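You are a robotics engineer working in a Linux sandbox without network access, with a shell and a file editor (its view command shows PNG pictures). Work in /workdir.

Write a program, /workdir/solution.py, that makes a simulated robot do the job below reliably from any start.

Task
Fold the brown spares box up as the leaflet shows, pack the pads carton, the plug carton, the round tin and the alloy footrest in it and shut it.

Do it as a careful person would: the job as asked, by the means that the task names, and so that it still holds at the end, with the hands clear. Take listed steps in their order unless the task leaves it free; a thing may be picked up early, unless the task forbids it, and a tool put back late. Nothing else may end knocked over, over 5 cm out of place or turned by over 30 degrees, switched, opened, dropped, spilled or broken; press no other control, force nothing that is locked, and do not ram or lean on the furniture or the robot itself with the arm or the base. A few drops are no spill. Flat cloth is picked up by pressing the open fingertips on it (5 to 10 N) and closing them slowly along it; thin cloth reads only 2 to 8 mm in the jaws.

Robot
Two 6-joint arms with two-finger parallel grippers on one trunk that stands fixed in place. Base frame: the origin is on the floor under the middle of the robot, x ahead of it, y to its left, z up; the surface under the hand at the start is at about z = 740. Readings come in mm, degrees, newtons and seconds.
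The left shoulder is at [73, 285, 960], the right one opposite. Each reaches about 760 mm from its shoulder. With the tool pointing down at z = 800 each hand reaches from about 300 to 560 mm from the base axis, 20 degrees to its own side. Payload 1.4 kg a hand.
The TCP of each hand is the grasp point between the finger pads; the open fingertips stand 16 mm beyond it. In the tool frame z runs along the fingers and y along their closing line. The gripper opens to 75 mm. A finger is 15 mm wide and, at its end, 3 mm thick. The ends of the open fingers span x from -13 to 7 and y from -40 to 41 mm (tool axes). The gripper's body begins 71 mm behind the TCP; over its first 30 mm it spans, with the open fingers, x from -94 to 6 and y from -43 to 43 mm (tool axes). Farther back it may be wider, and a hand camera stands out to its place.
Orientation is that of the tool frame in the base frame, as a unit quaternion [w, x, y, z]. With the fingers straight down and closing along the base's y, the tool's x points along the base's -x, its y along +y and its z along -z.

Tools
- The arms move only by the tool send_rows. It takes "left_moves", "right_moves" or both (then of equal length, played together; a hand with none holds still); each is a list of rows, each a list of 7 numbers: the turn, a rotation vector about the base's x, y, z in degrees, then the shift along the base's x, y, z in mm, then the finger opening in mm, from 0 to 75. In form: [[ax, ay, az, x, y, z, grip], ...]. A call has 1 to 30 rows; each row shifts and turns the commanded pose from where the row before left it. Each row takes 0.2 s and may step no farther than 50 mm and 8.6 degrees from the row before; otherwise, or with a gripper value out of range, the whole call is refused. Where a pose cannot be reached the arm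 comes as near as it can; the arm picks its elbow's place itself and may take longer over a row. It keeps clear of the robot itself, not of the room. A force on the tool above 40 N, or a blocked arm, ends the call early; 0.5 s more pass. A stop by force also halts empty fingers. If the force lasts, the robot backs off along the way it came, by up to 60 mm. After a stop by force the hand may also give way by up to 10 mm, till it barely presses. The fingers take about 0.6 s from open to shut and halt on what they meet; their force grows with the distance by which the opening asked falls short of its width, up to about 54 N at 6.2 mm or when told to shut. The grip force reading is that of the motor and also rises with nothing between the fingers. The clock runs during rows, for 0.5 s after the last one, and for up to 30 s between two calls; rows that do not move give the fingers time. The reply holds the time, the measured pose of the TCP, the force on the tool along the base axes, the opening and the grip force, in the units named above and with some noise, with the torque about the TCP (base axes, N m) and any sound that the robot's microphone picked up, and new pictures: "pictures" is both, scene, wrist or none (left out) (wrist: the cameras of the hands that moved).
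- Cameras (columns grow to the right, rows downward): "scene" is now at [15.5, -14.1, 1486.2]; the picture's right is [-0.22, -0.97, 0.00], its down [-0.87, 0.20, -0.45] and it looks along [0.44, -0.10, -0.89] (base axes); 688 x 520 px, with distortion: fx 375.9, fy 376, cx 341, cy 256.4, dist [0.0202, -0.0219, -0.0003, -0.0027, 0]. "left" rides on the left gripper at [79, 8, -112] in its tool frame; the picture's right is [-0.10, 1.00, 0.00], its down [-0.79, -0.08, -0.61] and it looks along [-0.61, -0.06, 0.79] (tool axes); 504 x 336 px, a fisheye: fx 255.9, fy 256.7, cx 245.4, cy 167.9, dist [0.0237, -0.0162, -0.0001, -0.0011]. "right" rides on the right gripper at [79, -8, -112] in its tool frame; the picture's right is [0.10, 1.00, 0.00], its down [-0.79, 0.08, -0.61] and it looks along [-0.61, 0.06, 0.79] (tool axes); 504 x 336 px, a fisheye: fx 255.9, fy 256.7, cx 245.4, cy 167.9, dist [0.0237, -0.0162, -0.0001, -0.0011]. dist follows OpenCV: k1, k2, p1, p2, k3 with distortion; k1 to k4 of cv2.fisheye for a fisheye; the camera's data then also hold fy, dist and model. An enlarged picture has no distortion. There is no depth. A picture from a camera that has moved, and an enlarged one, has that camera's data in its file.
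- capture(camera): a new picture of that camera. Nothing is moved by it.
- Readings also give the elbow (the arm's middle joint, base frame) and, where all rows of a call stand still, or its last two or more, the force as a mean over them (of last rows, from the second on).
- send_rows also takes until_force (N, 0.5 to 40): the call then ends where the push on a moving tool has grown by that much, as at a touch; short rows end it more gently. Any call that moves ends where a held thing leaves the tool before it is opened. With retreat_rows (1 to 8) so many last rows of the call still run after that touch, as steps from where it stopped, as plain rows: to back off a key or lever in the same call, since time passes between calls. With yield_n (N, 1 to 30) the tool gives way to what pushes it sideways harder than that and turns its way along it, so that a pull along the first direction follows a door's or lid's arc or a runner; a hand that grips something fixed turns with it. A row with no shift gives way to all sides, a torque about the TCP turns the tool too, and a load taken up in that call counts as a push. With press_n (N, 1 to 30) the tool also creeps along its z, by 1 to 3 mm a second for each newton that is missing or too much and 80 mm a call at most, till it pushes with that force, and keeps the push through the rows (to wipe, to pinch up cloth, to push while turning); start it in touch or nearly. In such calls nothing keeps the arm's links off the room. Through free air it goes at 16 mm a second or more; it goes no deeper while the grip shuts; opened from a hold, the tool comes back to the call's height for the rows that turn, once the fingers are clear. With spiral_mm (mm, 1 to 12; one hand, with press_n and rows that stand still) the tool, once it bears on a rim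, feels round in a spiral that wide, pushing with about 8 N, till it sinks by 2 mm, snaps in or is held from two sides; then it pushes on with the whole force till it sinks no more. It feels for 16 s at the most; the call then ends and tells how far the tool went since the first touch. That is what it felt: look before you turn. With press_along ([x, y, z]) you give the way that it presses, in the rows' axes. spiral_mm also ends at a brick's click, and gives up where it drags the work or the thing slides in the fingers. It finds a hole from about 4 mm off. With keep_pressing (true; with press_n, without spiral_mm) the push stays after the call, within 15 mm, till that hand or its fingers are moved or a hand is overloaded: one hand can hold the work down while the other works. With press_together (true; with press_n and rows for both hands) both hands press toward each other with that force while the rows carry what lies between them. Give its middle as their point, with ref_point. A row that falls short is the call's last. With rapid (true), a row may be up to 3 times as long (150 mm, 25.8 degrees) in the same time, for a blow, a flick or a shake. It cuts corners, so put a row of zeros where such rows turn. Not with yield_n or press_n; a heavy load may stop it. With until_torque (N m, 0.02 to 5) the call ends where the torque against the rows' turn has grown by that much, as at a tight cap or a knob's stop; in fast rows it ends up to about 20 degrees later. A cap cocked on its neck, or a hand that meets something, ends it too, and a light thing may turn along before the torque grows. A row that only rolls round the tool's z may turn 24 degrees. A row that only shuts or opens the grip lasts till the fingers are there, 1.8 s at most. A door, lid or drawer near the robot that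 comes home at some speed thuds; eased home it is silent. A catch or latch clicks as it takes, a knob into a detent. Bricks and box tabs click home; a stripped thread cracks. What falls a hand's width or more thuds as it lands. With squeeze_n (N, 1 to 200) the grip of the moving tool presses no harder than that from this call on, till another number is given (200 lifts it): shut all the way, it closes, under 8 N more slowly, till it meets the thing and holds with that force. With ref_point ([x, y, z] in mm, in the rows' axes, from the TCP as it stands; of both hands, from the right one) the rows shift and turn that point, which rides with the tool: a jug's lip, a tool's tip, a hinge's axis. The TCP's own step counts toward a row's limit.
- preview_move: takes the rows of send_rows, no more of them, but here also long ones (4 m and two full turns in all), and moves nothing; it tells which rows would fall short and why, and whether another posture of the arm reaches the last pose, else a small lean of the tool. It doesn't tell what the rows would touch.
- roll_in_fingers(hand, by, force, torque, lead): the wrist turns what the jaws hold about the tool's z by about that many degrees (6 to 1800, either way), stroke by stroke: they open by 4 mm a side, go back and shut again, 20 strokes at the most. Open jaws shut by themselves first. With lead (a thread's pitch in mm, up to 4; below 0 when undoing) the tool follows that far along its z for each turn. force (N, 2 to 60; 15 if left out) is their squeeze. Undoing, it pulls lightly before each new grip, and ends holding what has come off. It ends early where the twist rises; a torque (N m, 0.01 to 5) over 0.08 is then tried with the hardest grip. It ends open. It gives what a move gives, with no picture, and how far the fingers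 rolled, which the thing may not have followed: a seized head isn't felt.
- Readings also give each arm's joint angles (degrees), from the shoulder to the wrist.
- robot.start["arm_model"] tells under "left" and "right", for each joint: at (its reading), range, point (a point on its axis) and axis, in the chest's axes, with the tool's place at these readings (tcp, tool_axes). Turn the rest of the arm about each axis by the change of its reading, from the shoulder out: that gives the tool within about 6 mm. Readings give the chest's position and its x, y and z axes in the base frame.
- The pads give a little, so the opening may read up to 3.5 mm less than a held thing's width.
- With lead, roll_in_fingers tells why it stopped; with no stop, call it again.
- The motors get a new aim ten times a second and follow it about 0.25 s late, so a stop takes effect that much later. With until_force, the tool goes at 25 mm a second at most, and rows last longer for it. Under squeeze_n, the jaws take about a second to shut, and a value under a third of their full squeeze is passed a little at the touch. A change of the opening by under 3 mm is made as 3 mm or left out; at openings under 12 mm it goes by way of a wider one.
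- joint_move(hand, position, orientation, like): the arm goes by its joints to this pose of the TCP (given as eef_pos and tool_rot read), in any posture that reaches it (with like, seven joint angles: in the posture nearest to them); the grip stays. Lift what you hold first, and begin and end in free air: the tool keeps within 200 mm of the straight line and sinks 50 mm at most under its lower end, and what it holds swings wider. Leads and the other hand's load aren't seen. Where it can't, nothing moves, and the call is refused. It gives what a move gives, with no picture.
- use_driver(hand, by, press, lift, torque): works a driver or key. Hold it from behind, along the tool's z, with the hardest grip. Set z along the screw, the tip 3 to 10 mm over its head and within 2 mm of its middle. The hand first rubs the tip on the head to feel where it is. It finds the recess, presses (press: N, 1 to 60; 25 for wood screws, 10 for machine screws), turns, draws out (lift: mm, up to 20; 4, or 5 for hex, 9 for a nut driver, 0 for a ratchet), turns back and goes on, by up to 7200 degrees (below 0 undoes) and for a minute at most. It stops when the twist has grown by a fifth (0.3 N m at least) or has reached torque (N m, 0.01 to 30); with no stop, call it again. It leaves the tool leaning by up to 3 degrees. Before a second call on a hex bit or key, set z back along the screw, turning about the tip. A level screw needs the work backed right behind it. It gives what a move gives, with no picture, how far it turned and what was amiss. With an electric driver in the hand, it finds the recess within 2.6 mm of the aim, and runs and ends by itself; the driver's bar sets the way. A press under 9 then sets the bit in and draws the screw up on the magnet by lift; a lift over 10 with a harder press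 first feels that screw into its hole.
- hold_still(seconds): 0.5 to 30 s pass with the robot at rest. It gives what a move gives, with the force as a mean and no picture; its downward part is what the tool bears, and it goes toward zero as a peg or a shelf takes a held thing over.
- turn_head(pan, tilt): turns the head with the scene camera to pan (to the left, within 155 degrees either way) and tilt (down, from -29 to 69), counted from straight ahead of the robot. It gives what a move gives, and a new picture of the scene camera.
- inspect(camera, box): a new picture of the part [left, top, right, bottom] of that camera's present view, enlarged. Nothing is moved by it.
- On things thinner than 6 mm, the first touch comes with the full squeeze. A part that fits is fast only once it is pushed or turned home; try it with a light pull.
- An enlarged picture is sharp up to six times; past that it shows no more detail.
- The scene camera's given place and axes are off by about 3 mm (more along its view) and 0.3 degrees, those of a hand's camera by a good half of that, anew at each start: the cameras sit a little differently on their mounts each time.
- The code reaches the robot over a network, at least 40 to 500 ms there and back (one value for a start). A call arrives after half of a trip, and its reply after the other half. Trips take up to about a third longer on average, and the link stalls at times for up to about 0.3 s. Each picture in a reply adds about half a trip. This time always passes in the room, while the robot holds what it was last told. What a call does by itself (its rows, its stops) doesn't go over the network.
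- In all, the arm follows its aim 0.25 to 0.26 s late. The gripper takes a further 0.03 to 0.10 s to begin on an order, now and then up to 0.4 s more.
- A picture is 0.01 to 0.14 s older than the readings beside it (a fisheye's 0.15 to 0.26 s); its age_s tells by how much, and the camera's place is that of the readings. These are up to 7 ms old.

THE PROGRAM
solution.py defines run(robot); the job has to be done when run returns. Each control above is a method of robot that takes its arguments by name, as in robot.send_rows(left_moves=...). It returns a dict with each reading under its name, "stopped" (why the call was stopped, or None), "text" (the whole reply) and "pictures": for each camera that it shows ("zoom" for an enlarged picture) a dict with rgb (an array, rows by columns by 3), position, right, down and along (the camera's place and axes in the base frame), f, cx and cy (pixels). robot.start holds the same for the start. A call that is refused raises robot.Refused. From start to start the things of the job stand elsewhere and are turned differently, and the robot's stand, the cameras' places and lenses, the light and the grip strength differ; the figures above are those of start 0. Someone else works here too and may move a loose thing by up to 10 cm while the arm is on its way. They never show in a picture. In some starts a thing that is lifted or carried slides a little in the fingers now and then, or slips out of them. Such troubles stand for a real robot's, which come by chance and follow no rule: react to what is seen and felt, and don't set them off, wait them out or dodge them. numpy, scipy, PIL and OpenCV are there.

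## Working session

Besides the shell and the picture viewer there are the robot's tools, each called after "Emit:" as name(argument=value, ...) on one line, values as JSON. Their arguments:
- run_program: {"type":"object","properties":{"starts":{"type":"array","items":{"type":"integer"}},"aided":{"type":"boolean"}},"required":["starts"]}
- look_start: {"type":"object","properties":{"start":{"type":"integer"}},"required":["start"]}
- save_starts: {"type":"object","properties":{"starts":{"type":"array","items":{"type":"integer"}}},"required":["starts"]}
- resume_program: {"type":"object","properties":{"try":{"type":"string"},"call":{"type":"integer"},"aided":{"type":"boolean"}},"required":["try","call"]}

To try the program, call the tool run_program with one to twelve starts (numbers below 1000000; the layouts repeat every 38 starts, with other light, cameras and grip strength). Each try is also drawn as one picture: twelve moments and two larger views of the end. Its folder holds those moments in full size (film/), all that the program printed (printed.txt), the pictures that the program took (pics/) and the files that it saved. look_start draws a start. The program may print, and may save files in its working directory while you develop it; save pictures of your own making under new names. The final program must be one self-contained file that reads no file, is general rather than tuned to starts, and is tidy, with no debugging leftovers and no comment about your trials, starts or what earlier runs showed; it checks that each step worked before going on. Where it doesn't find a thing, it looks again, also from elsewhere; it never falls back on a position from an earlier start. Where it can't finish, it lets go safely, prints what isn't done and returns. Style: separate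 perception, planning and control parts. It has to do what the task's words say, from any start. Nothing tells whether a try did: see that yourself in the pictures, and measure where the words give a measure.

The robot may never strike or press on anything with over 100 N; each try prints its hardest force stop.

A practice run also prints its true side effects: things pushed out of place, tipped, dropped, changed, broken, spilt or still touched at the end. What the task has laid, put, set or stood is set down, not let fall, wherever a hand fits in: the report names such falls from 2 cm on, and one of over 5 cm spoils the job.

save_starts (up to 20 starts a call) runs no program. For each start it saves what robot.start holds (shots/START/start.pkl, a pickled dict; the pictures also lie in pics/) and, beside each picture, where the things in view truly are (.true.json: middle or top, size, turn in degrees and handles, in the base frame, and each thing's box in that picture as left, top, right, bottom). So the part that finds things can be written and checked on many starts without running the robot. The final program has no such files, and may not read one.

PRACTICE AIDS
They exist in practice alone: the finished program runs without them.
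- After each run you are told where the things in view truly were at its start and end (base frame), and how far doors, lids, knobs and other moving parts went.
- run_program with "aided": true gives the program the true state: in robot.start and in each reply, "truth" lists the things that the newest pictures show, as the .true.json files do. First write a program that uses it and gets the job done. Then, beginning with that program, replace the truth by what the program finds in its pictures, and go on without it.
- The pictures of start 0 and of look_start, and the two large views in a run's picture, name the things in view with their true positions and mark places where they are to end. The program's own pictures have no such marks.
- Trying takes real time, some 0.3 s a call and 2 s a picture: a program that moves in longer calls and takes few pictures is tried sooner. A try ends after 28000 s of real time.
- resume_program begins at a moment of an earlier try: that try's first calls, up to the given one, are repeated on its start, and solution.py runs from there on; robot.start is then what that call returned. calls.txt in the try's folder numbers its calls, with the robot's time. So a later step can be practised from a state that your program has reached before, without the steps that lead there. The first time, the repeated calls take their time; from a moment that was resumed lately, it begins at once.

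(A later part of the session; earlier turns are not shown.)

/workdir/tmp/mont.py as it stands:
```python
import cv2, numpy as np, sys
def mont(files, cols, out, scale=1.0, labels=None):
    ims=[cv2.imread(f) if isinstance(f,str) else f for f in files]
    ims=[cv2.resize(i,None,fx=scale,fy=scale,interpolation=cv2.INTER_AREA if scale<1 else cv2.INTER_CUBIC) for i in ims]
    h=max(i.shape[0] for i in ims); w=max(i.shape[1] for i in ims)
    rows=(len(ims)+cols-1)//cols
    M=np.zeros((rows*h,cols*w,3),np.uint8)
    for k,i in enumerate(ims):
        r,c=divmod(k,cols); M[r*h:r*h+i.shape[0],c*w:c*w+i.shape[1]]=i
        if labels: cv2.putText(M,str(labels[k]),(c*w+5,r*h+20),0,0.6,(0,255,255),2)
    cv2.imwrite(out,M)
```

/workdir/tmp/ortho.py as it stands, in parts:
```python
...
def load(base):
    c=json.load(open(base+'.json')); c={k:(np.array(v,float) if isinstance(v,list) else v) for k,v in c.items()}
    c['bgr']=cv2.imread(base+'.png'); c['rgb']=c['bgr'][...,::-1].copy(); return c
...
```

View /workdir/tmp/m0.png

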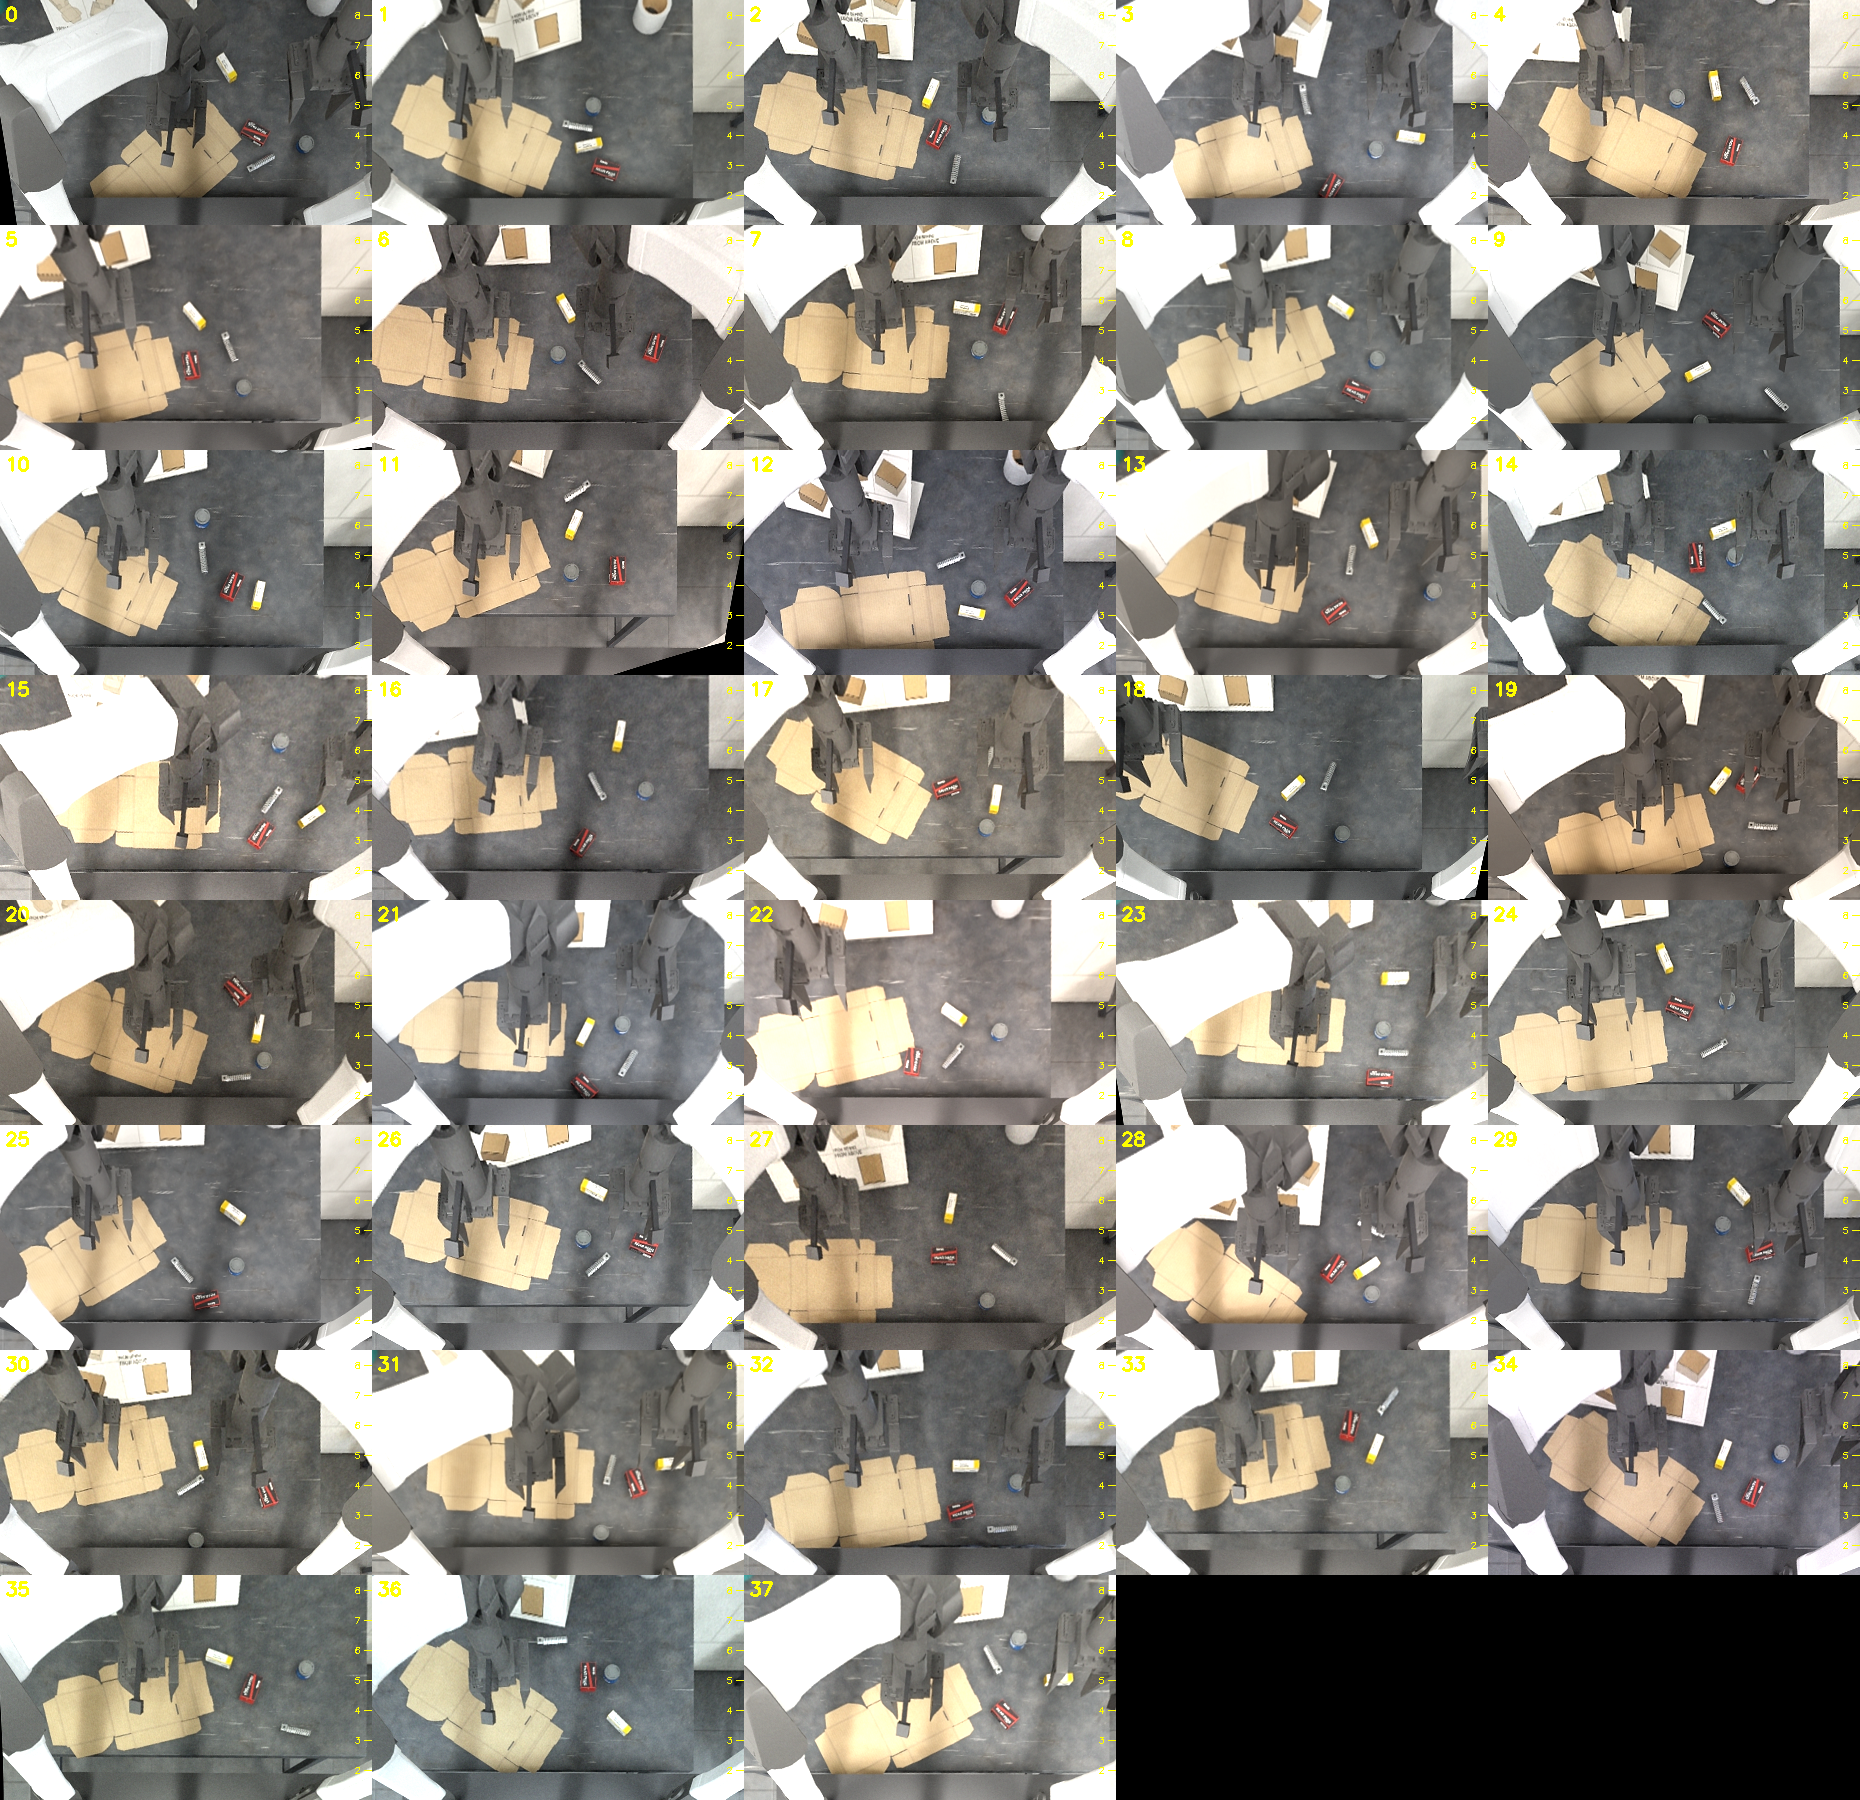

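```bash
cd /workdir; cat > lib/a_geom.py <<'E'
import cv2
import numpy as np
from scipy.spatial.transform import Rotation

# ======================================================================
# Geometry: frames, arm kinematics, cameras (mm and degrees throughout)
# ======================================================================

TABLE_Z = 740.0
X, Y, Z = np.eye(3)


def vec(*values):
    return np.array(values, float)


def unit(v):
    return np.asarray(v, float) / np.linalg.norm(v)


def wrap(angle):
    return (angle + 180.0) % 360.0 - 180.0


def sind(angle):
    return np.sin(np.radians(angle))


def cosd(angle):
    return np.cos(np.radians(angle))


def turn(axis, angle=1.0):
    """Rotation matrix of the rotation vector axis * angle."""
    return cv2.Rodrigues(np.radians(np.asarray(axis, float) * angle))[0]


def rotvec(matrix):
    return Rotation.from_matrix(matrix).as_rotvec(degrees=True)


def frame(rot=None, pos=(0, 0, 0)):
    pose = np.eye(4)
    if rot is not None:
        pose[:3, :3] = rot
    pose[:3, 3] = pos
    return pose


def inverse(pose):
    return frame(pose[:3, :3].T, -pose[:3, :3].T @ pose[:3, 3])


def apply(pose, points):
    return np.asarray(points, float) @ pose[:3, :3].T + pose[:3, 3]


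def about(point, axis, angle):
    """The rigid motion that turns about a line."""
    rot = turn(axis, angle)
    return frame(rot, np.asarray(point, float) - rot @ np.asarray(point, float))


def blend(a, b, share):
    rot = turn(rotvec(b[:3, :3] @ a[:3, :3].T), share) @ a[:3, :3]
    return frame(rot, a[:3, 3] + share * (b[:3, 3] - a[:3, 3]))


def distance(a, b):
    """Shift and turn between two poses."""
    return np.linalg.norm(b[:3, 3] - a[:3, 3]), np.linalg.norm(rotvec(b[:3, :3] @ a[:3, :3].T))


class Kinematics:
    """Closed-form model of one arm, built from the robot's own description."""

    JOINTS = (0, 1, 3, 4, 5, 6)
    HOME = vec(0, 0, 90, 0, 90, 0)

    def __init__(self, model, chest):
        points = [vec(*model["point"][j]) + chest for j in self.JOINTS]
        axes = [unit(model["axis"][j]) for j in self.JOINTS]
        tool = frame(np.array(model["tool_axes"], float).T, vec(*model["tcp"]) + chest)
        for n, j in enumerate(self.JOINTS):
            motion = about(points[n], axes[n], self.HOME[n] - model["at"][j])
            for k in range(n + 1, 6):
                points[k], axes[k] = apply(motion, points[k]), motion[:3, :3] @ axes[k]
            tool = motion @ tool
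        self.points, self.axes = np.array(points), np.round(axes)
        self.tool = frame(np.round(tool[:3, :3]), tool[:3, 3])
        self.limits = np.array([model["range"][j] for j in self.JOINTS], float)
        self.base = self.points[0]
        self.wrist = vec(self.points[4][0], self.base[1], self.points[5][2])
        self.wrist_in_tool = apply(inverse(self.tool), self.wrist)

    def links(self, q):
        motions, motion = [], np.eye(4)
        for point, axis, angle in zip(self.points, self.axes, q - self.HOME):
            motion = motion @ about(point, axis, angle)
            motions.append(motion)
        return motions

    def forward(self, q):
        return self.links(q)[-1] @ self.tool

    def jacobian(self, q):
        """Tool shift (mm) and turn (degrees) per degree of each joint."""
        motions = self.links(q)
        tcp = (motions[-1] @ self.tool)[:3, 3]
        columns = []
        for motion, point, axis in zip(motions, self.points, self.axes):
            axis = motion[:3, :3] @ axis
            columns.append(np.r_[np.radians(np.cross(axis, tcp - apply(motion, point))), axis])
        return np.array(columns).T

    def solve(self, pose):
        """Elbow-up joint angles for a tool pose, and the margin to the nearest limit (below 0: out of reach)."""
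        wrist = apply(pose, self.wrist_in_tool) - self.base
        yaw = np.degrees(np.arctan2(wrist[1], wrist[0]))
        rot = turn(Z, -yaw) @ pose[:3, :3]
        side = np.degrees(np.arcsin(np.clip(rot[1, 2], -1, 1)))
        pitch = wrap(np.degrees(np.arctan2(-rot[2, 2], rot[0, 2])) - 45) + 45
        roll = (turn(Y, pitch) @ turn(Z, side)).T @ rot @ self.tool[:3, :3].T
        roll = np.degrees(np.arctan2(roll[2, 1], roll[1, 1]))
        shoulder = self.points[1] - self.base
        upper, fore = self.points[2] - self.points[1], self.points[3] - self.points[2]
        link = self.wrist[0] - self.points[3][0]
        out = np.hypot(wrist[0], wrist[1]) - link * cosd(pitch) - shoulder[0]
        up = wrist[2] + link * sind(pitch) - shoulder[2]
        a, b, c = upper[2], np.hypot(fore[0], fore[2]), np.hypot(out, up)
        reach = min(c, a + b - 1e-3)
        bend = np.degrees(np.arccos(np.clip((reach ** 2 - a * a - b * b) / (2 * a * b), -1, 1)))
        q2 = np.degrees(np.arctan2(out, up) - np.arctan2(b * sind(bend), a + b * cosd(bend)))
        q3 = bend + np.degrees(np.arctan2(fore[2], fore[0]))
        q = vec(yaw * self.axes[0][2], q2, q3, wrap(pitch - q2 - q3 + 90),
                90 + side * self.axes[4][2], roll * self.axes[5][0])
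        margin = min((q - self.limits[:, 0]).min(), (self.limits[:, 1] - q).min(), (a + b - c) / 2)
        return q, margin


class View:
    """A picture with its camera; pose is the camera's frame (right, down, along) in the world."""

    def __init__(self, data):
        self.rgb = np.asarray(data["rgb"])
        axes = np.array([data["right"], data["down"], data["along"]], float).T
        self.given = frame(Rotation.from_matrix(axes).as_matrix(), data["position"])
        self.pose = self.given
        self.focal = vec(data["f"], data.get("fy", data["f"]))
        self.centre = vec(data["cx"], data["cy"])
        self.model = data.get("model")
        self.dist = np.asarray(data.get("dist", np.zeros(5)), float)
        self.size = vec(self.rgb.shape[1], self.rgb.shape[0])

    def project(self, points, pose=None):
        local = apply(inverse(self.pose if pose is None else pose), points)
        x, y, z = local[..., 0], local[..., 1], local[..., 2]
        k = self.dist
        if self.model == "fisheye":
            radius = np.maximum(np.hypot(x, y), 1e-9)
            t = np.arctan2(radius, z)
            t2 = np.minimum(t, 1.4) ** 2
            scale = t * (1 + t2 * (k[0] + t2 * (k[1] + t2 * (k[2] + t2 * k[3])))) / radius
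            a, b = x * scale, y * scale
        else:
            z = np.maximum(z, 1.0)
            a, b = x / z, y / z
            r2 = np.minimum(a * a + b * b, 2.5)
            gain = 1 + r2 * (k[0] + r2 * (k[1] + r2 * k[4]))
            a, b = (a * gain + 2 * k[2] * a * b + k[3] * (r2 + 2 * a * a),
                    b * gain + k[2] * (r2 + 2 * b * b) + 2 * k[3] * a * b)
        return np.stack([a, b], -1) * self.focal + self.centre

    def rays(self, pixels):
        """Unit directions in the world of the given pixels."""
        flat = ((np.asarray(pixels, float) - self.centre) / self.focal).reshape(-1, 1, 2)
        if self.model == "fisheye":
            flat = cv2.fisheye.undistortPoints(flat, np.eye(3), self.dist[:4])
        else:
            flat = cv2.undistortPoints(flat, np.eye(3), self.dist)
        rays = np.c_[flat.reshape(-1, 2), np.ones(len(flat))] @ self.pose[:3, :3].T
        return rays / np.linalg.norm(rays, axis=1, keepdims=True)

    def inside(self, pixels, border=0):
        ok = np.all((pixels >= border) & (pixels <= self.size - 1 - border), axis=-1)
        if self.model == "fisheye":
            ok &= np.linalg.norm((pixels - self.centre) / self.focal, axis=-1) < 1.03
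        return ok

    def sample(self, image, pixels):
        pixels = np.asarray(pixels, np.float32)
        shape = pixels.shape[:-1]
        grid = pixels.reshape(-1, shape[-1], 2)
        values = cv2.remap(image, grid[..., 0].copy(), grid[..., 1].copy(), cv2.INTER_LINEAR,
                           borderMode=cv2.BORDER_REPLICATE)
        return values.reshape(shape + image.shape[2:])
E
cat > lib/b_model.py <<'E'


# ======================================================================
# The blank. Box frame: origin under the floor's middle, y towards the lid
# ======================================================================

CARD = 2.8


class Panel:
    """A rigid panel of the flat blank; a positive fold lifts it off the bench."""

    def __init__(self, parent, outline, outward=(0, 0), offset=0.0, creases=()):
        self.parent = parent
        self.outline = np.array(outline, float)
        self.outward = vec(*outward, 0)
        self.hinge = self.outward * offset + Z * CARD / 2
        self.axis = np.cross(self.outward, Z)
        self.creases = creases


def symmetric(half):
    return list(half) + [(-x, y) for x, y in reversed(half)]


def make_panels():
    """Each outline's last edge is its own crease; creases lists the edges that join other panels."""
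    panels = {
        "floor": Panel(None, symmetric([(91.5, -86.6), (91.5, 86.6)]), creases=(0, 1, 2)),
        "front": Panel("floor", symmetric([(91.5, -86.6), (91.5, -89.5), (93.2, -95), (93.2, -139.7)]),
                       (0, -1), 86.6, (3,)),
        "top": Panel("front", symmetric([(89.2, -139.7), (89.0, -146.4)]), (0, -1), 139.7, (1,)),
        "inner": Panel("top", symmetric([(89.0, -146.4), (86.6, -197.3), (68.8, -197.3), (66.8, -200.2),
                                         (35.2, -200.2), (33.2, -197.3)]), (0, -1), 146.4),
        "back": Panel("floor", symmetric([(91.5, 86.6), (91.5, 139.6)]), (0, 1), 86.6, (1,)),
        "lid": Panel("back", symmetric([(87.4, 139.6), (87.4, 145.7), (87.4, 294.5), (87.4, 302.0)]),
                     (0, 1), 139.6, (1, 3, 5)),
        "flap": Panel("lid", symmetric([(82.3, 302.0), (70.8, 346.0)]), (0, 1), 302.0),
    }
    for name, s in (("near", -1), ("far", 1)):
        panels[name] = Panel("floor", [(s * 91.5, -83.3), (s * 144.4, -83.3), (s * 144.4, 83.3), (s * 91.5, 83.3)],
                             (s, 0), 91.5, (0, 2))
        for end, e in (("front", -1), ("back", 1)):
            ear = [(94.6, 83.3), (94.6, 142.8), (132.5, 142.8), (142.3, 123.4), (142.3, 83.3)]
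            panels[name + "_" + end] = Panel(name, [(s * x, e * y) for x, y in ear], (0, e), 83.3)
        wing = [(87.4, 145.7), (96, 147.5), (106, 154), (114.5, 163.5), (122.5, 176.5), (132, 195), (132, 276),
                (87.4, 294.5)]
        panels[name + "_wing"] = Panel("lid", [(s * x, y) for x, y in wing], (s, 0), 87.4)
    return panels


PANELS = make_panels()
SLOTS = [np.array([(s * 32.7, -77.5), (s * 69, -77.5), (s * 69, -82.2), (s * 32.7, -82.2)], float) for s in (-1, 1)]


class Box:
    """Where the blank lies (x, y, yaw) and how far each crease is folded."""

    def __init__(self, x, y, yaw, **folds):
        self.state = dict({name: 0.0 for name in PANELS}, x=x, y=y, yaw=yaw, z=0.0, roll=0.0, pitch=0.0)
        self.state.update(folds)

    def changed(self, **values):
        return Box(**dict(self.state, **values))

    def __getitem__(self, key):
        return self.state[key]

    @property
    def pose(self):
        s = self.state
        return frame(turn(Z, s["yaw"]) @ turn(vec(s["roll"], s["pitch"], 0)), (s["x"], s["y"], TABLE_Z + s["z"]))

    def frames(self):
        """For each panel the motion from the flat blank's coordinates into the world."""
        frames = {}
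        for name, panel in PANELS.items():
            if panel.parent is None:
                frames[name] = self.pose
            else:
                frames[name] = frames[panel.parent] @ about(panel.hinge, panel.axis, self.state[name])
        return frames
E
cat > lib/c_vision.py <<'E'


# ======================================================================
# Perception: the box
# ======================================================================

def in_polygon(points, polygon):
    x, y = points[:, :1], points[:, 1:2]
    a, b = polygon, np.roll(polygon, -1, 0)
    dy = np.where(b[:, 1] == a[:, 1], 1e-9, b[:, 1] - a[:, 1])
    crossing = ((a[:, 1] > y) != (b[:, 1] > y)) & (x < a[:, 0] + (y - a[:, 1]) * (b[:, 0] - a[:, 0]) / dy)
    return crossing.sum(1) % 2 == 1


def cut_edges(spacing=4.0):
    """Points along the blank's cut edges: panel, place and outward normal."""
    rows = []
    loops = [(n, p.outline, set(p.creases) | {len(p.outline) - 1}, 1) for n, p in enumerate(PANELS.values())]
    loops += [(0, slot, set(), -1) for slot in SLOTS]
    for n, loop, skip, sense in loops:
        for k, (a, b) in enumerate(zip(loop, np.roll(loop, -1, 0))):
            length = np.linalg.norm(b - a)
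            if k in skip or length < 7:
                continue
            normal = vec(b[1] - a[1], a[0] - b[0]) / length
            if in_polygon(np.array([(a + b) / 2 + 0.1 * normal]), loop)[0]:
                normal = -normal
            for s in np.linspace(2.5, length - 2.5, int(length / spacing)):
                rows.append([n, *(a + (b - a) * s / length), *(sense * normal)])
    rows = np.array(rows)
    return rows[:, 0].astype(int), rows[:, 1:3], rows[:, 3:5]


EDGE_PANEL, EDGE_POINT, EDGE_NORMAL = cut_edges()


def cast(frames, eye, points):
    """For rays from the eye through the points: the first panel met (-1: none) and how far along (1: at the point)."""
    nearest, which = np.full(len(points), np.inf), np.full(len(points), -1)
    for n, (name, panel) in enumerate(PANELS.items()):
        back = inverse(frames[name])
        start, ends = apply(back, eye), apply(back, points)
        level = CARD if start[2] > CARD / 2 else 0.0
        share = (level - start[2]) / np.where(ends[:, 2] == start[2], 1e-9, ends[:, 2] - start[2])
        hits = start[:2] + share[:, None] * (ends[:, :2] - start[:2])
        met = (share > 0) & (share < nearest) & in_polygon(hits, panel.outline)
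        if panel.parent is None:
            met &= ~(in_polygon(hits, SLOTS[0]) | in_polygon(hits, SLOTS[1]))
        nearest[met], which[met] = share[met], n
    return which, nearest


def brownness(rgb):
    """High on the card, low on the bench, the robot and the leaflet."""
    r, g, b = cv2.split(cv2.GaussianBlur(rgb.astype(np.float32), (0, 0), 0.6))
    return (r - b) + 0.35 * g


def card_mask(rgb):
    r, g, b = cv2.split(cv2.GaussianBlur(rgb.astype(np.float32), (0, 0), 0.8))
    total = r + g + b + 20
    warm = (r - b) / total
    warm -= np.median(warm)
    return (warm > 0.055) & (g > 0.66 * r) & (g < 1.02 * r) & (b > 0.3 * g) & (total > 110)


def top_view(view, image, x_range, y_range, z, scale):
    """The picture laid onto a level plane: rows along x, columns along y, scale px per mm."""
    xs, ys = np.meshgrid(np.arange(*x_range, 1 / scale), np.arange(*y_range, 1 / scale), indexing="ij")
    pixels = view.project(np.stack([xs, ys, np.full_like(xs, z)], -1))
    return view.sample(image, pixels), view.inside(pixels)


PLATE_SHADOW = 200.0


def find_blank(view):
    """Match the flat blank's outline at every turn. Returns the Box and the share of it that looks like card."""
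    scale, x0, y0, half = 0.25, -300.0, -800.0, 100
    card, seen = top_view(view, card_mask(view.rgb).astype(np.float32), (x0, 1200), (y0, 1200), TABLE_Z + CARD, scale)
    seen[:int((PLATE_SHADOW - x0) * scale)] = False
    evidence = np.where(seen, 1.6 * card - 0.6, 0).astype(np.float32)
    best = None
    for yaw in np.arange(-180, 180, 2.0):
        shape = np.zeros((2 * half + 1, 2 * half + 1), np.float32)
        for panel in PANELS.values():
            corners = (panel.outline @ turn(Z, yaw)[:2, :2].T * scale + half)[:, ::-1]
            cv2.fillPoly(shape, [np.round(corners * 16).astype(np.int32)], 1.0, shift=4)
        rim = cv2.dilate(shape, np.ones((7, 7))) - shape
        scores = cv2.matchTemplate(evidence, shape - rim, cv2.TM_CCORR)
        _, score, _, (col, row) = cv2.minMaxLoc(scores)
        if best is None or score > best[0]:
            patch = np.s_[row:row + 2 * half + 1, col:col + 2 * half + 1]
            share = (card[patch] * seen[patch] * shape).sum() / shape.sum()
            best = score, Box(x0 + (row + half) / scale, y0 + (col + half) / scale, yaw), share
    return best[1:]


class Fit:
    """Fits the box's cut edges to a picture. free: the box's unknowns with their spreads;
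    camera: the spreads (mm, degrees) of the camera's own pose, if that is unknown too."""

    def __init__(self, view, box, free=None, camera=None, blocked=None, pivot=None):
        self.view, self.start, self.blocked = view, box, blocked
        self.names = list(free or {})
        spreads = [free[name] for name in self.names]
        self.spreads = vec(*spreads, *(np.repeat(camera, 3) if camera else ()))
        self.values = np.zeros(len(self.spreads))
        self.pivot = view.pose[:3, 3] if pivot is None else pivot
        self.image = brownness(view.rgb)
        self.support, self.count, self.errors = 0.0, 0, self.spreads

    def unpack(self, values):
        box = self.start.changed(**{n: self.start[n] + v for n, v in zip(self.names, values)})
        rest = values[len(self.names):]
        if len(rest) == 0:
            return box, self.view.pose
        return box, frame(pos=rest[:3]) @ about(self.pivot, rest[3:], 1.0) @ self.view.pose

    @staticmethod
    def place(box, panels, points):
        frames = np.array(list(box.frames().values()))[panels]
        return np.einsum("nij,nj->ni", frames[:, :3, :3], points) + frames[:, :3, 3]

    def outline(self, box, camera):
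        """The edge points that show against the bench: panel, place on the blank, pixel, and normal in the picture."""
        frames, eye = box.frames(), camera[:3, 3]
        above = vec(*[apply(inverse(f), eye)[2] > CARD / 2 for f in frames.values()])
        local = np.c_[EDGE_POINT, CARD * above[EDGE_PANEL]]
        outward = np.c_[EDGE_NORMAL, np.zeros(len(local))]
        points = self.place(box, EDGE_PANEL, local)
        pixels = self.view.project(points, camera)
        along = self.view.project(self.place(box, EDGE_PANEL, local + np.cross(outward, Z)), camera) - pixels
        across = self.view.project(self.place(box, EDGE_PANEL, local + outward), camera) - pixels
        normals = along[:, ::-1] * (1, -1) / np.maximum(np.linalg.norm(along, axis=1, keepdims=True), 1e-6)
        width = (normals * across).sum(1)
        normals *= np.sign(width)[:, None]
        ok = self.view.inside(pixels, 4) & (np.abs(width) > 0.25 * np.linalg.norm(along, axis=1))
        ok &= cast(frames, eye, self.place(box, EDGE_PANEL, local - outward))[0] == EDGE_PANEL
        for step in (1.0, 4.0):
            ok &= cast(frames, eye, self.place(box, EDGE_PANEL, local + step * outward))[0] < 0
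        if self.blocked is not None:
            ok &= ~self.blocked(points, eye)
        return EDGE_PANEL[ok], local[ok], pixels[ok], normals[ok]

    def search(self, pixels, normals, reach):
        """Along each normal, the offset of the best step from card to bench, and its strength."""
        steps = np.arange(-reach - 2, reach + 2.01, 0.5)
        profile = self.view.sample(self.image, pixels[:, None] + steps[None, :, None] * normals[:, None])
        fall = profile[:, :-4] - profile[:, 4:]
        offsets = steps[2:-2]
        best = np.argmax((fall * np.exp(-0.5 * (offsets / (1.2 * reach)) ** 2))[:, 1:-1], axis=1) + 1
        rows = np.arange(len(best))
        left, mid, right = fall[rows, best - 1], fall[rows, best], fall[rows, best + 1]
        shift = np.clip((left - right) / np.minimum(2 * (left - 2 * mid + right), -1e-6), -1, 1)
        return offsets[best] + 0.5 * shift, mid

    def run(self, reach):
        """Refine, starting with a search of reach pixels to either side."""
        while True:
            box, camera = self.unpack(self.values)
            panels, local, pixels, normals = self.outline(box, camera)
            if len(panels) < 8:
                self.support, self.count = 0.0, 0
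                break
            offsets, strength = self.search(pixels, normals, reach)
            strong = strength > max(6.0, 0.25 * np.percentile(strength, 80))
            slopes = []
            for nudge in 0.05 * np.eye(len(self.values)):
                other, eye = self.unpack(self.values + nudge)
                slopes.append(((self.view.project(self.place(other, panels, local), eye) - pixels) * normals).sum(1))
            slopes, step = np.array(slopes).T / 0.05, np.zeros(len(self.values))
            for width in (0.6, 0.35, 0.25, 0.25):
                misses = offsets - slopes @ step
                weights = strong / (1 + (misses / (width * reach)) ** 2) ** 2 / max(1.0, 0.25 * reach) ** 2
                normal = slopes.T @ (weights[:, None] * slopes) + np.diag(self.spreads ** -2.0)
                step = np.linalg.solve(normal, slopes.T @ (weights * offsets) - self.values / self.spreads ** 2)
            self.values = self.values + step
            self.errors = np.sqrt(np.diag(np.linalg.inv(normal)))
            self.good = strong & (np.abs(offsets - slopes @ step) < 1.5)
            self.panels, self.pixels = panels, pixels + offsets[:, None] * normals
            self.support, self.count = self.good.mean(), int(self.good.sum())
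            if reach <= 3:
                break
            reach = max(3.0, 0.65 * reach)
        self.box, self.camera = self.unpack(self.values)
        return self
E
cat > tmp/build.sh <<'E'
#!/bin/bash
# usage: build.sh lib-files... ; concatenates to solution.py
cd /workdir; cat "$@" > solution.py; python3 -m py_compile solution.py
E
chmod +x tmp/build.sh
cat > tmp/dev.py <<'E'
import sys,glob,json,pickle,os
sys.path.insert(0,'/workdir/tmp')
from mont import mont
for f in sorted(glob.glob('/workdir/lib/[a-e]_*.py')): exec(compile(open(f).read(),f,'exec'))
def loadview(base):
    c=json.load(open(base+'.json')); c['rgb']=cv2.imread(base+'.png')[...,::-1].copy(); return View(c)
def startof(s): return pickle.load(open(f'/workdir/shots/{s%38}/start.pkl','rb'))
def truthof(s):
    T={}
    for c in ('scene','left','right'):
        for t in json.load(open(f'/workdir/shots/{s%38}/pics/000_{c}.true.json'))['things']: T[t['name']]=t
    return T
def draw(view,box,cam=None,fit=None,k=1.0,col=(0,255,0)):
    im=cv2.resize(view.rgb[...,::-1].copy(),None,fx=k,fy=k,interpolation=cv2.INTER_CUBIC)
    fr=box.frames()
    for n,p in PANELS.items():
        o=p.outline; pts=np.concatenate([np.linspace(a,b,8) for a,b in zip(o,np.roll(o,-1,0))])
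        uv=(view.project(apply(fr[n],np.c_[pts,np.full(len(pts),CARD)]),cam)+0.5)*k-0.5
        cv2.polylines(im,[np.round(np.clip(uv,-5e3,5e3)*8).astype(np.int32)],True,col,1,cv2.LINE_AA,3)
    if fit is not None and fit.count:
        for p,g in zip(fit.pixels,fit.good): cv2.circle(im,tuple(int(x) for x in (p+0.5)*k),1,(255,255,0) if g else (0,0,255),-1)
    return im
E
python3 - <<'E'
import sys; sys.path.insert(0,'/workdir/tmp')
from dev import *
import time
d=startof(7)
for h in ('left','right'):
    K=Kinematics(d['arm_model'][h],vec(*d['chest position']))
    q=vec(*d[h+'_joint angles'])[list(K.JOINTS)]
    print(np.round(K.forward(q)[:3,3],1),d[h+'_eef_pos'])
    for _ in range(2):
        q=vec(20,30,70,40,70,30)+np.random.randn(6)*15; print(np.round(K.solve(K.forward(q))[0]-q,2))
for s in range(0,38):
    d=startof(s); v=View(d['pictures']['scene']); t=time.time()
    b,sh=find_blank(v); t1=time.time()
    f=Fit(v,b,dict(x=10,y=10,yaw=3)).run(8)
    T=truthof(s)['brown spares box']
    print(s,round(sh,2),np.round([b['x']-T['centre'][0],b['y']-T['centre'][1],b['yaw']-T['yaw']],1),np.round([f.box['x']-T['centre'][0],f.box['y']-T['centre'][1],f.box['yaw']-T['yaw']],1),round(f.support,2),round(t1-t,1),round(time.time()-t1,1))
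E
```

```text
[316.4  98.7 950.3] [316.5, 98.2, 950.4]
[ 0.   -0.    0.01 -0.    0.    0.  ]
[ 0.   -0.    0.01 -0.01  0.    0.  ]
[ 379.4 -214.2  950.3] [379.2, -214.6, 950.2]
[ 0.    0.01 -0.02  0.01  0.    0.  ]
[ 0.    0.01 -0.04  0.03  0.    0.  ]
0 0.62 [ 5. -3. -1.] [ 3.9 -0.6 -0.6] 0.5 0.6 0.1
1 0.89 [-1.  5.  0.] [-1.8  1.4  0.1] 0.83 0.6 0.1
2 0.91 [ 4.  2. -1.] [ 5.2  1.5 -0.4] 0.84 0.6 0.1
3 0.73 [ 0. -6.  0.] [-0.7 -3.7 -0.2] 0.57 0.6 0.1
4 0.9 [-2. -2. -1.] [ 0.7 -1.7 -0.5] 0.84 0.4 0.1
5 0.91 [ 8.  3. -2.] [ 6.4  2.5 -0.8] 0.67 0.5 0.1
6 0.8 [0. 0. 1.] [-0.9  1.9  0.4] 0.78 0.5 0.1
7 0.84 [ 4. -4.  1.] [ 4.3 -3.4  0.7] 0.84 0.5 0.1
8 0.87 [5. 1. 1.] [2.9 1.9 0.2] 0.87 0.5 0.1
9 0.66 [ 1. -5.  0.] [-0.4 -2.6  0.4] 0.55 0.5 0.1
10 0.82 [-2. -8.  1.] [ 1.1 -5.3  0.2] 0.67 0.5 0.1
11 0.76 [ 1.  2. -1.] [4.7 3.  0.1] 0.76 0.4 0.0
12 0.8 [-2.  4.  1.] [-2.2  3.5  0.3] 0.54 0.4 0.0
13 0.64 [2. 0. 0.] [ 1.6  1.5 -0.4] 0.52 0.5 0.1
14 0.9 [13. 11.  2.] [9.4 2.5 0.9] 0.46 0.5 0.1
15 0.63 [-3. -3.  0.] [ 1.3 -3.2  0.4] 0.51 0.5 0.1
16 0.79 [-1.  0. -1.] [ 3.5 -1.   0.2] 0.73 0.5 0.1
17 0.76 [-5.  0.  1.] [-3.7  0.7  0. ] 0.84 0.5 0.1
18 0.74 [ 0. -6.  1.] [ 2.6 -3.9 -0.3] 0.85 0.5 0.1
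19 0.76 [-2.  2.  0.] [-3.   1.3 -0.2] 0.59 0.5 0.1
20 0.78 [2. 1. 1.] [3.6 2.6 0. ] 0.73 0.4 0.0
21 0.69 [-3. -4. -1.] [-0.5 -2.9 -0.1] 0.61 0.3 0.0
22 0.93 [ 4. -9.  0.] [ 2.6 -4.8 -0.1] 0.79 0.4 0.1
23 0.5 [-28. -29.  17.] [-30.7 -23.4  19.6] 0.12 0.5 0.1
24 0.91 [-7. -5.  0.] [-5.5 -3.2 -0.3] 0.87 0.5 0.1
25 0.76 [ 2. -3.  1.] [0.1 0.3 0.2] 0.66 0.5 0.1
26 0.78 [3. 7. 1.] [2.6 4.1 0.4] 0.83 0.5 0.1
27 0.77 [ 2. -4. -1.] [-0.5 -2.8 -0.4] 0.57 0.4 0.1
28 0.75 [ 4. -3.  1.] [-0.1 -0.6  0.2] 0.61 0.5 0.1
29 0.84 [ 2. -1.  0.] [ 1.5 -1.3  0.4] 0.87 0.5 0.1
30 0.82 [ 1.  5. -1.] [ 3.3  3.6 -0.3] 0.68 0.5 0.1
31 0.69 [0. 7. 1.] [3.3 7.2 0.1] 0.57 0.5 0.1
32 0.93 [ 0.  2. -1.] [ 1.7 -0.2 -0.3] 0.7 0.5 0.1
33 0.74 [-2.  5.  0.] [-3.5  5.6  0.3] 0.74 0.5 0.1
34 0.88 [ 5. -2. -1.] [ 3.  -4.  -0.9] 0.85 0.5 0.1
35 0.85 [ 1. -2.  0.] [ 1.6 -0.6 -0.5] 0.84 0.5 0.1
36 0.86 [ 3.  4. -1.] [ 1.7  0.5 -0.6] 0.69 0.5 0.1
37 0.77 [-6.  1. -1.] [-3.3  0.2 -0.6] 0.72 0.5 0.1
```

```bash
cd /workdir; mkdir -p exp; cat > exp/cal.py <<'E'

import json
def quatpose(r,h):
    w,x,y,z=r[h+'_tool_rot']; return frame(Rotation.from_quat([x,y,z,w]).as_matrix(),r[h+'_eef_pos'])
DOWN=np.diag([-1.,1,-1])
class A:
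    def __init__(s,robot,h):
        s.r=robot; s.h=h; s.aim=quatpose(robot.start,h); s.g=75
        s.K=Kinematics(robot.start['arm_model'][h],vec(*robot.start['chest position']))
    def go(s,T,hold=2,**k):
        d,a=distance(s.aim,T); n=int(max(d/25,a/7))+1
        rv=rotvec(T[:3,:3]@s.aim[:3,:3].T)
        r=s.r.send_rows(**{s.h+'_moves':[[*(rv/n),*((T[:3,3]-s.aim[:3,3])/n),s.g]]*n+[[0]*6+[s.g]]*hold},**k)
        s.aim=T; return r
def run(robot):
    rng=np.random.default_rng(1)
    L=A(robot,'left'); R=A(robot,'right')
    park={'left':frame(DOWN,[250,520,1000]),'right':frame(DOWN,[250,-480,1000])}
    L.go(park['left']); R.go(park['right'])
    robot.turn_head(pan=15,tilt=60)
    robot.inspect(camera='scene',box=[190,130,490,355])
    for a,sg in ((L,1),(R,-1)):
        n=0
        while n<22:
            p=vec(rng.uniform(220,520),rng.uniform(-60,330) if sg>0 else rng.uniform(-170,100),rng.uniform(815,870))
            az=np.degrees(np.arctan2(p[1]-300*sg,p[0]-60))
            Rm=turn(Z,az)@turn(Y,-rng.uniform(-15,35))@turn(X,rng.uniform(-25,25))@turn(Z,rng.uniform(-80,80))@DOWN
            T=frame(Rm,p); q,m=a.K.solve(T)
            if m<6 or apply(T,[79,0,-112])[0]<210: continue
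            if n>0 and min(a.K.solve(blend(a.aim,T,u))[1] for u in np.linspace(0,1,8))<2: continue
            if n==0: a.go(frame(DOWN,[330,150*sg,900]))
            q0=a.K.solve(a.aim)[0]
            r=a.go(T,hold=3,pictures='wrist')
            print('LOG',json.dumps(dict(h=a.h,q0=q0.tolist(),qc=q.tolist(),q=r[a.h+'_joint angles'],p=r[a.h+'_eef_pos'],rot=r[a.h+'_tool_rot'],f=r[a.h+'_ft_force'],cam=r['pictures'][a.h]['position'].tolist(),stop=r['stopped'])))
            n+=1
        a.go(frame(DOWN,[330,150*sg,950])); a.go(park[a.h])
E
tmp/build.sh lib/a_geom.py exp/cal.py
```

```text
(no output)
```

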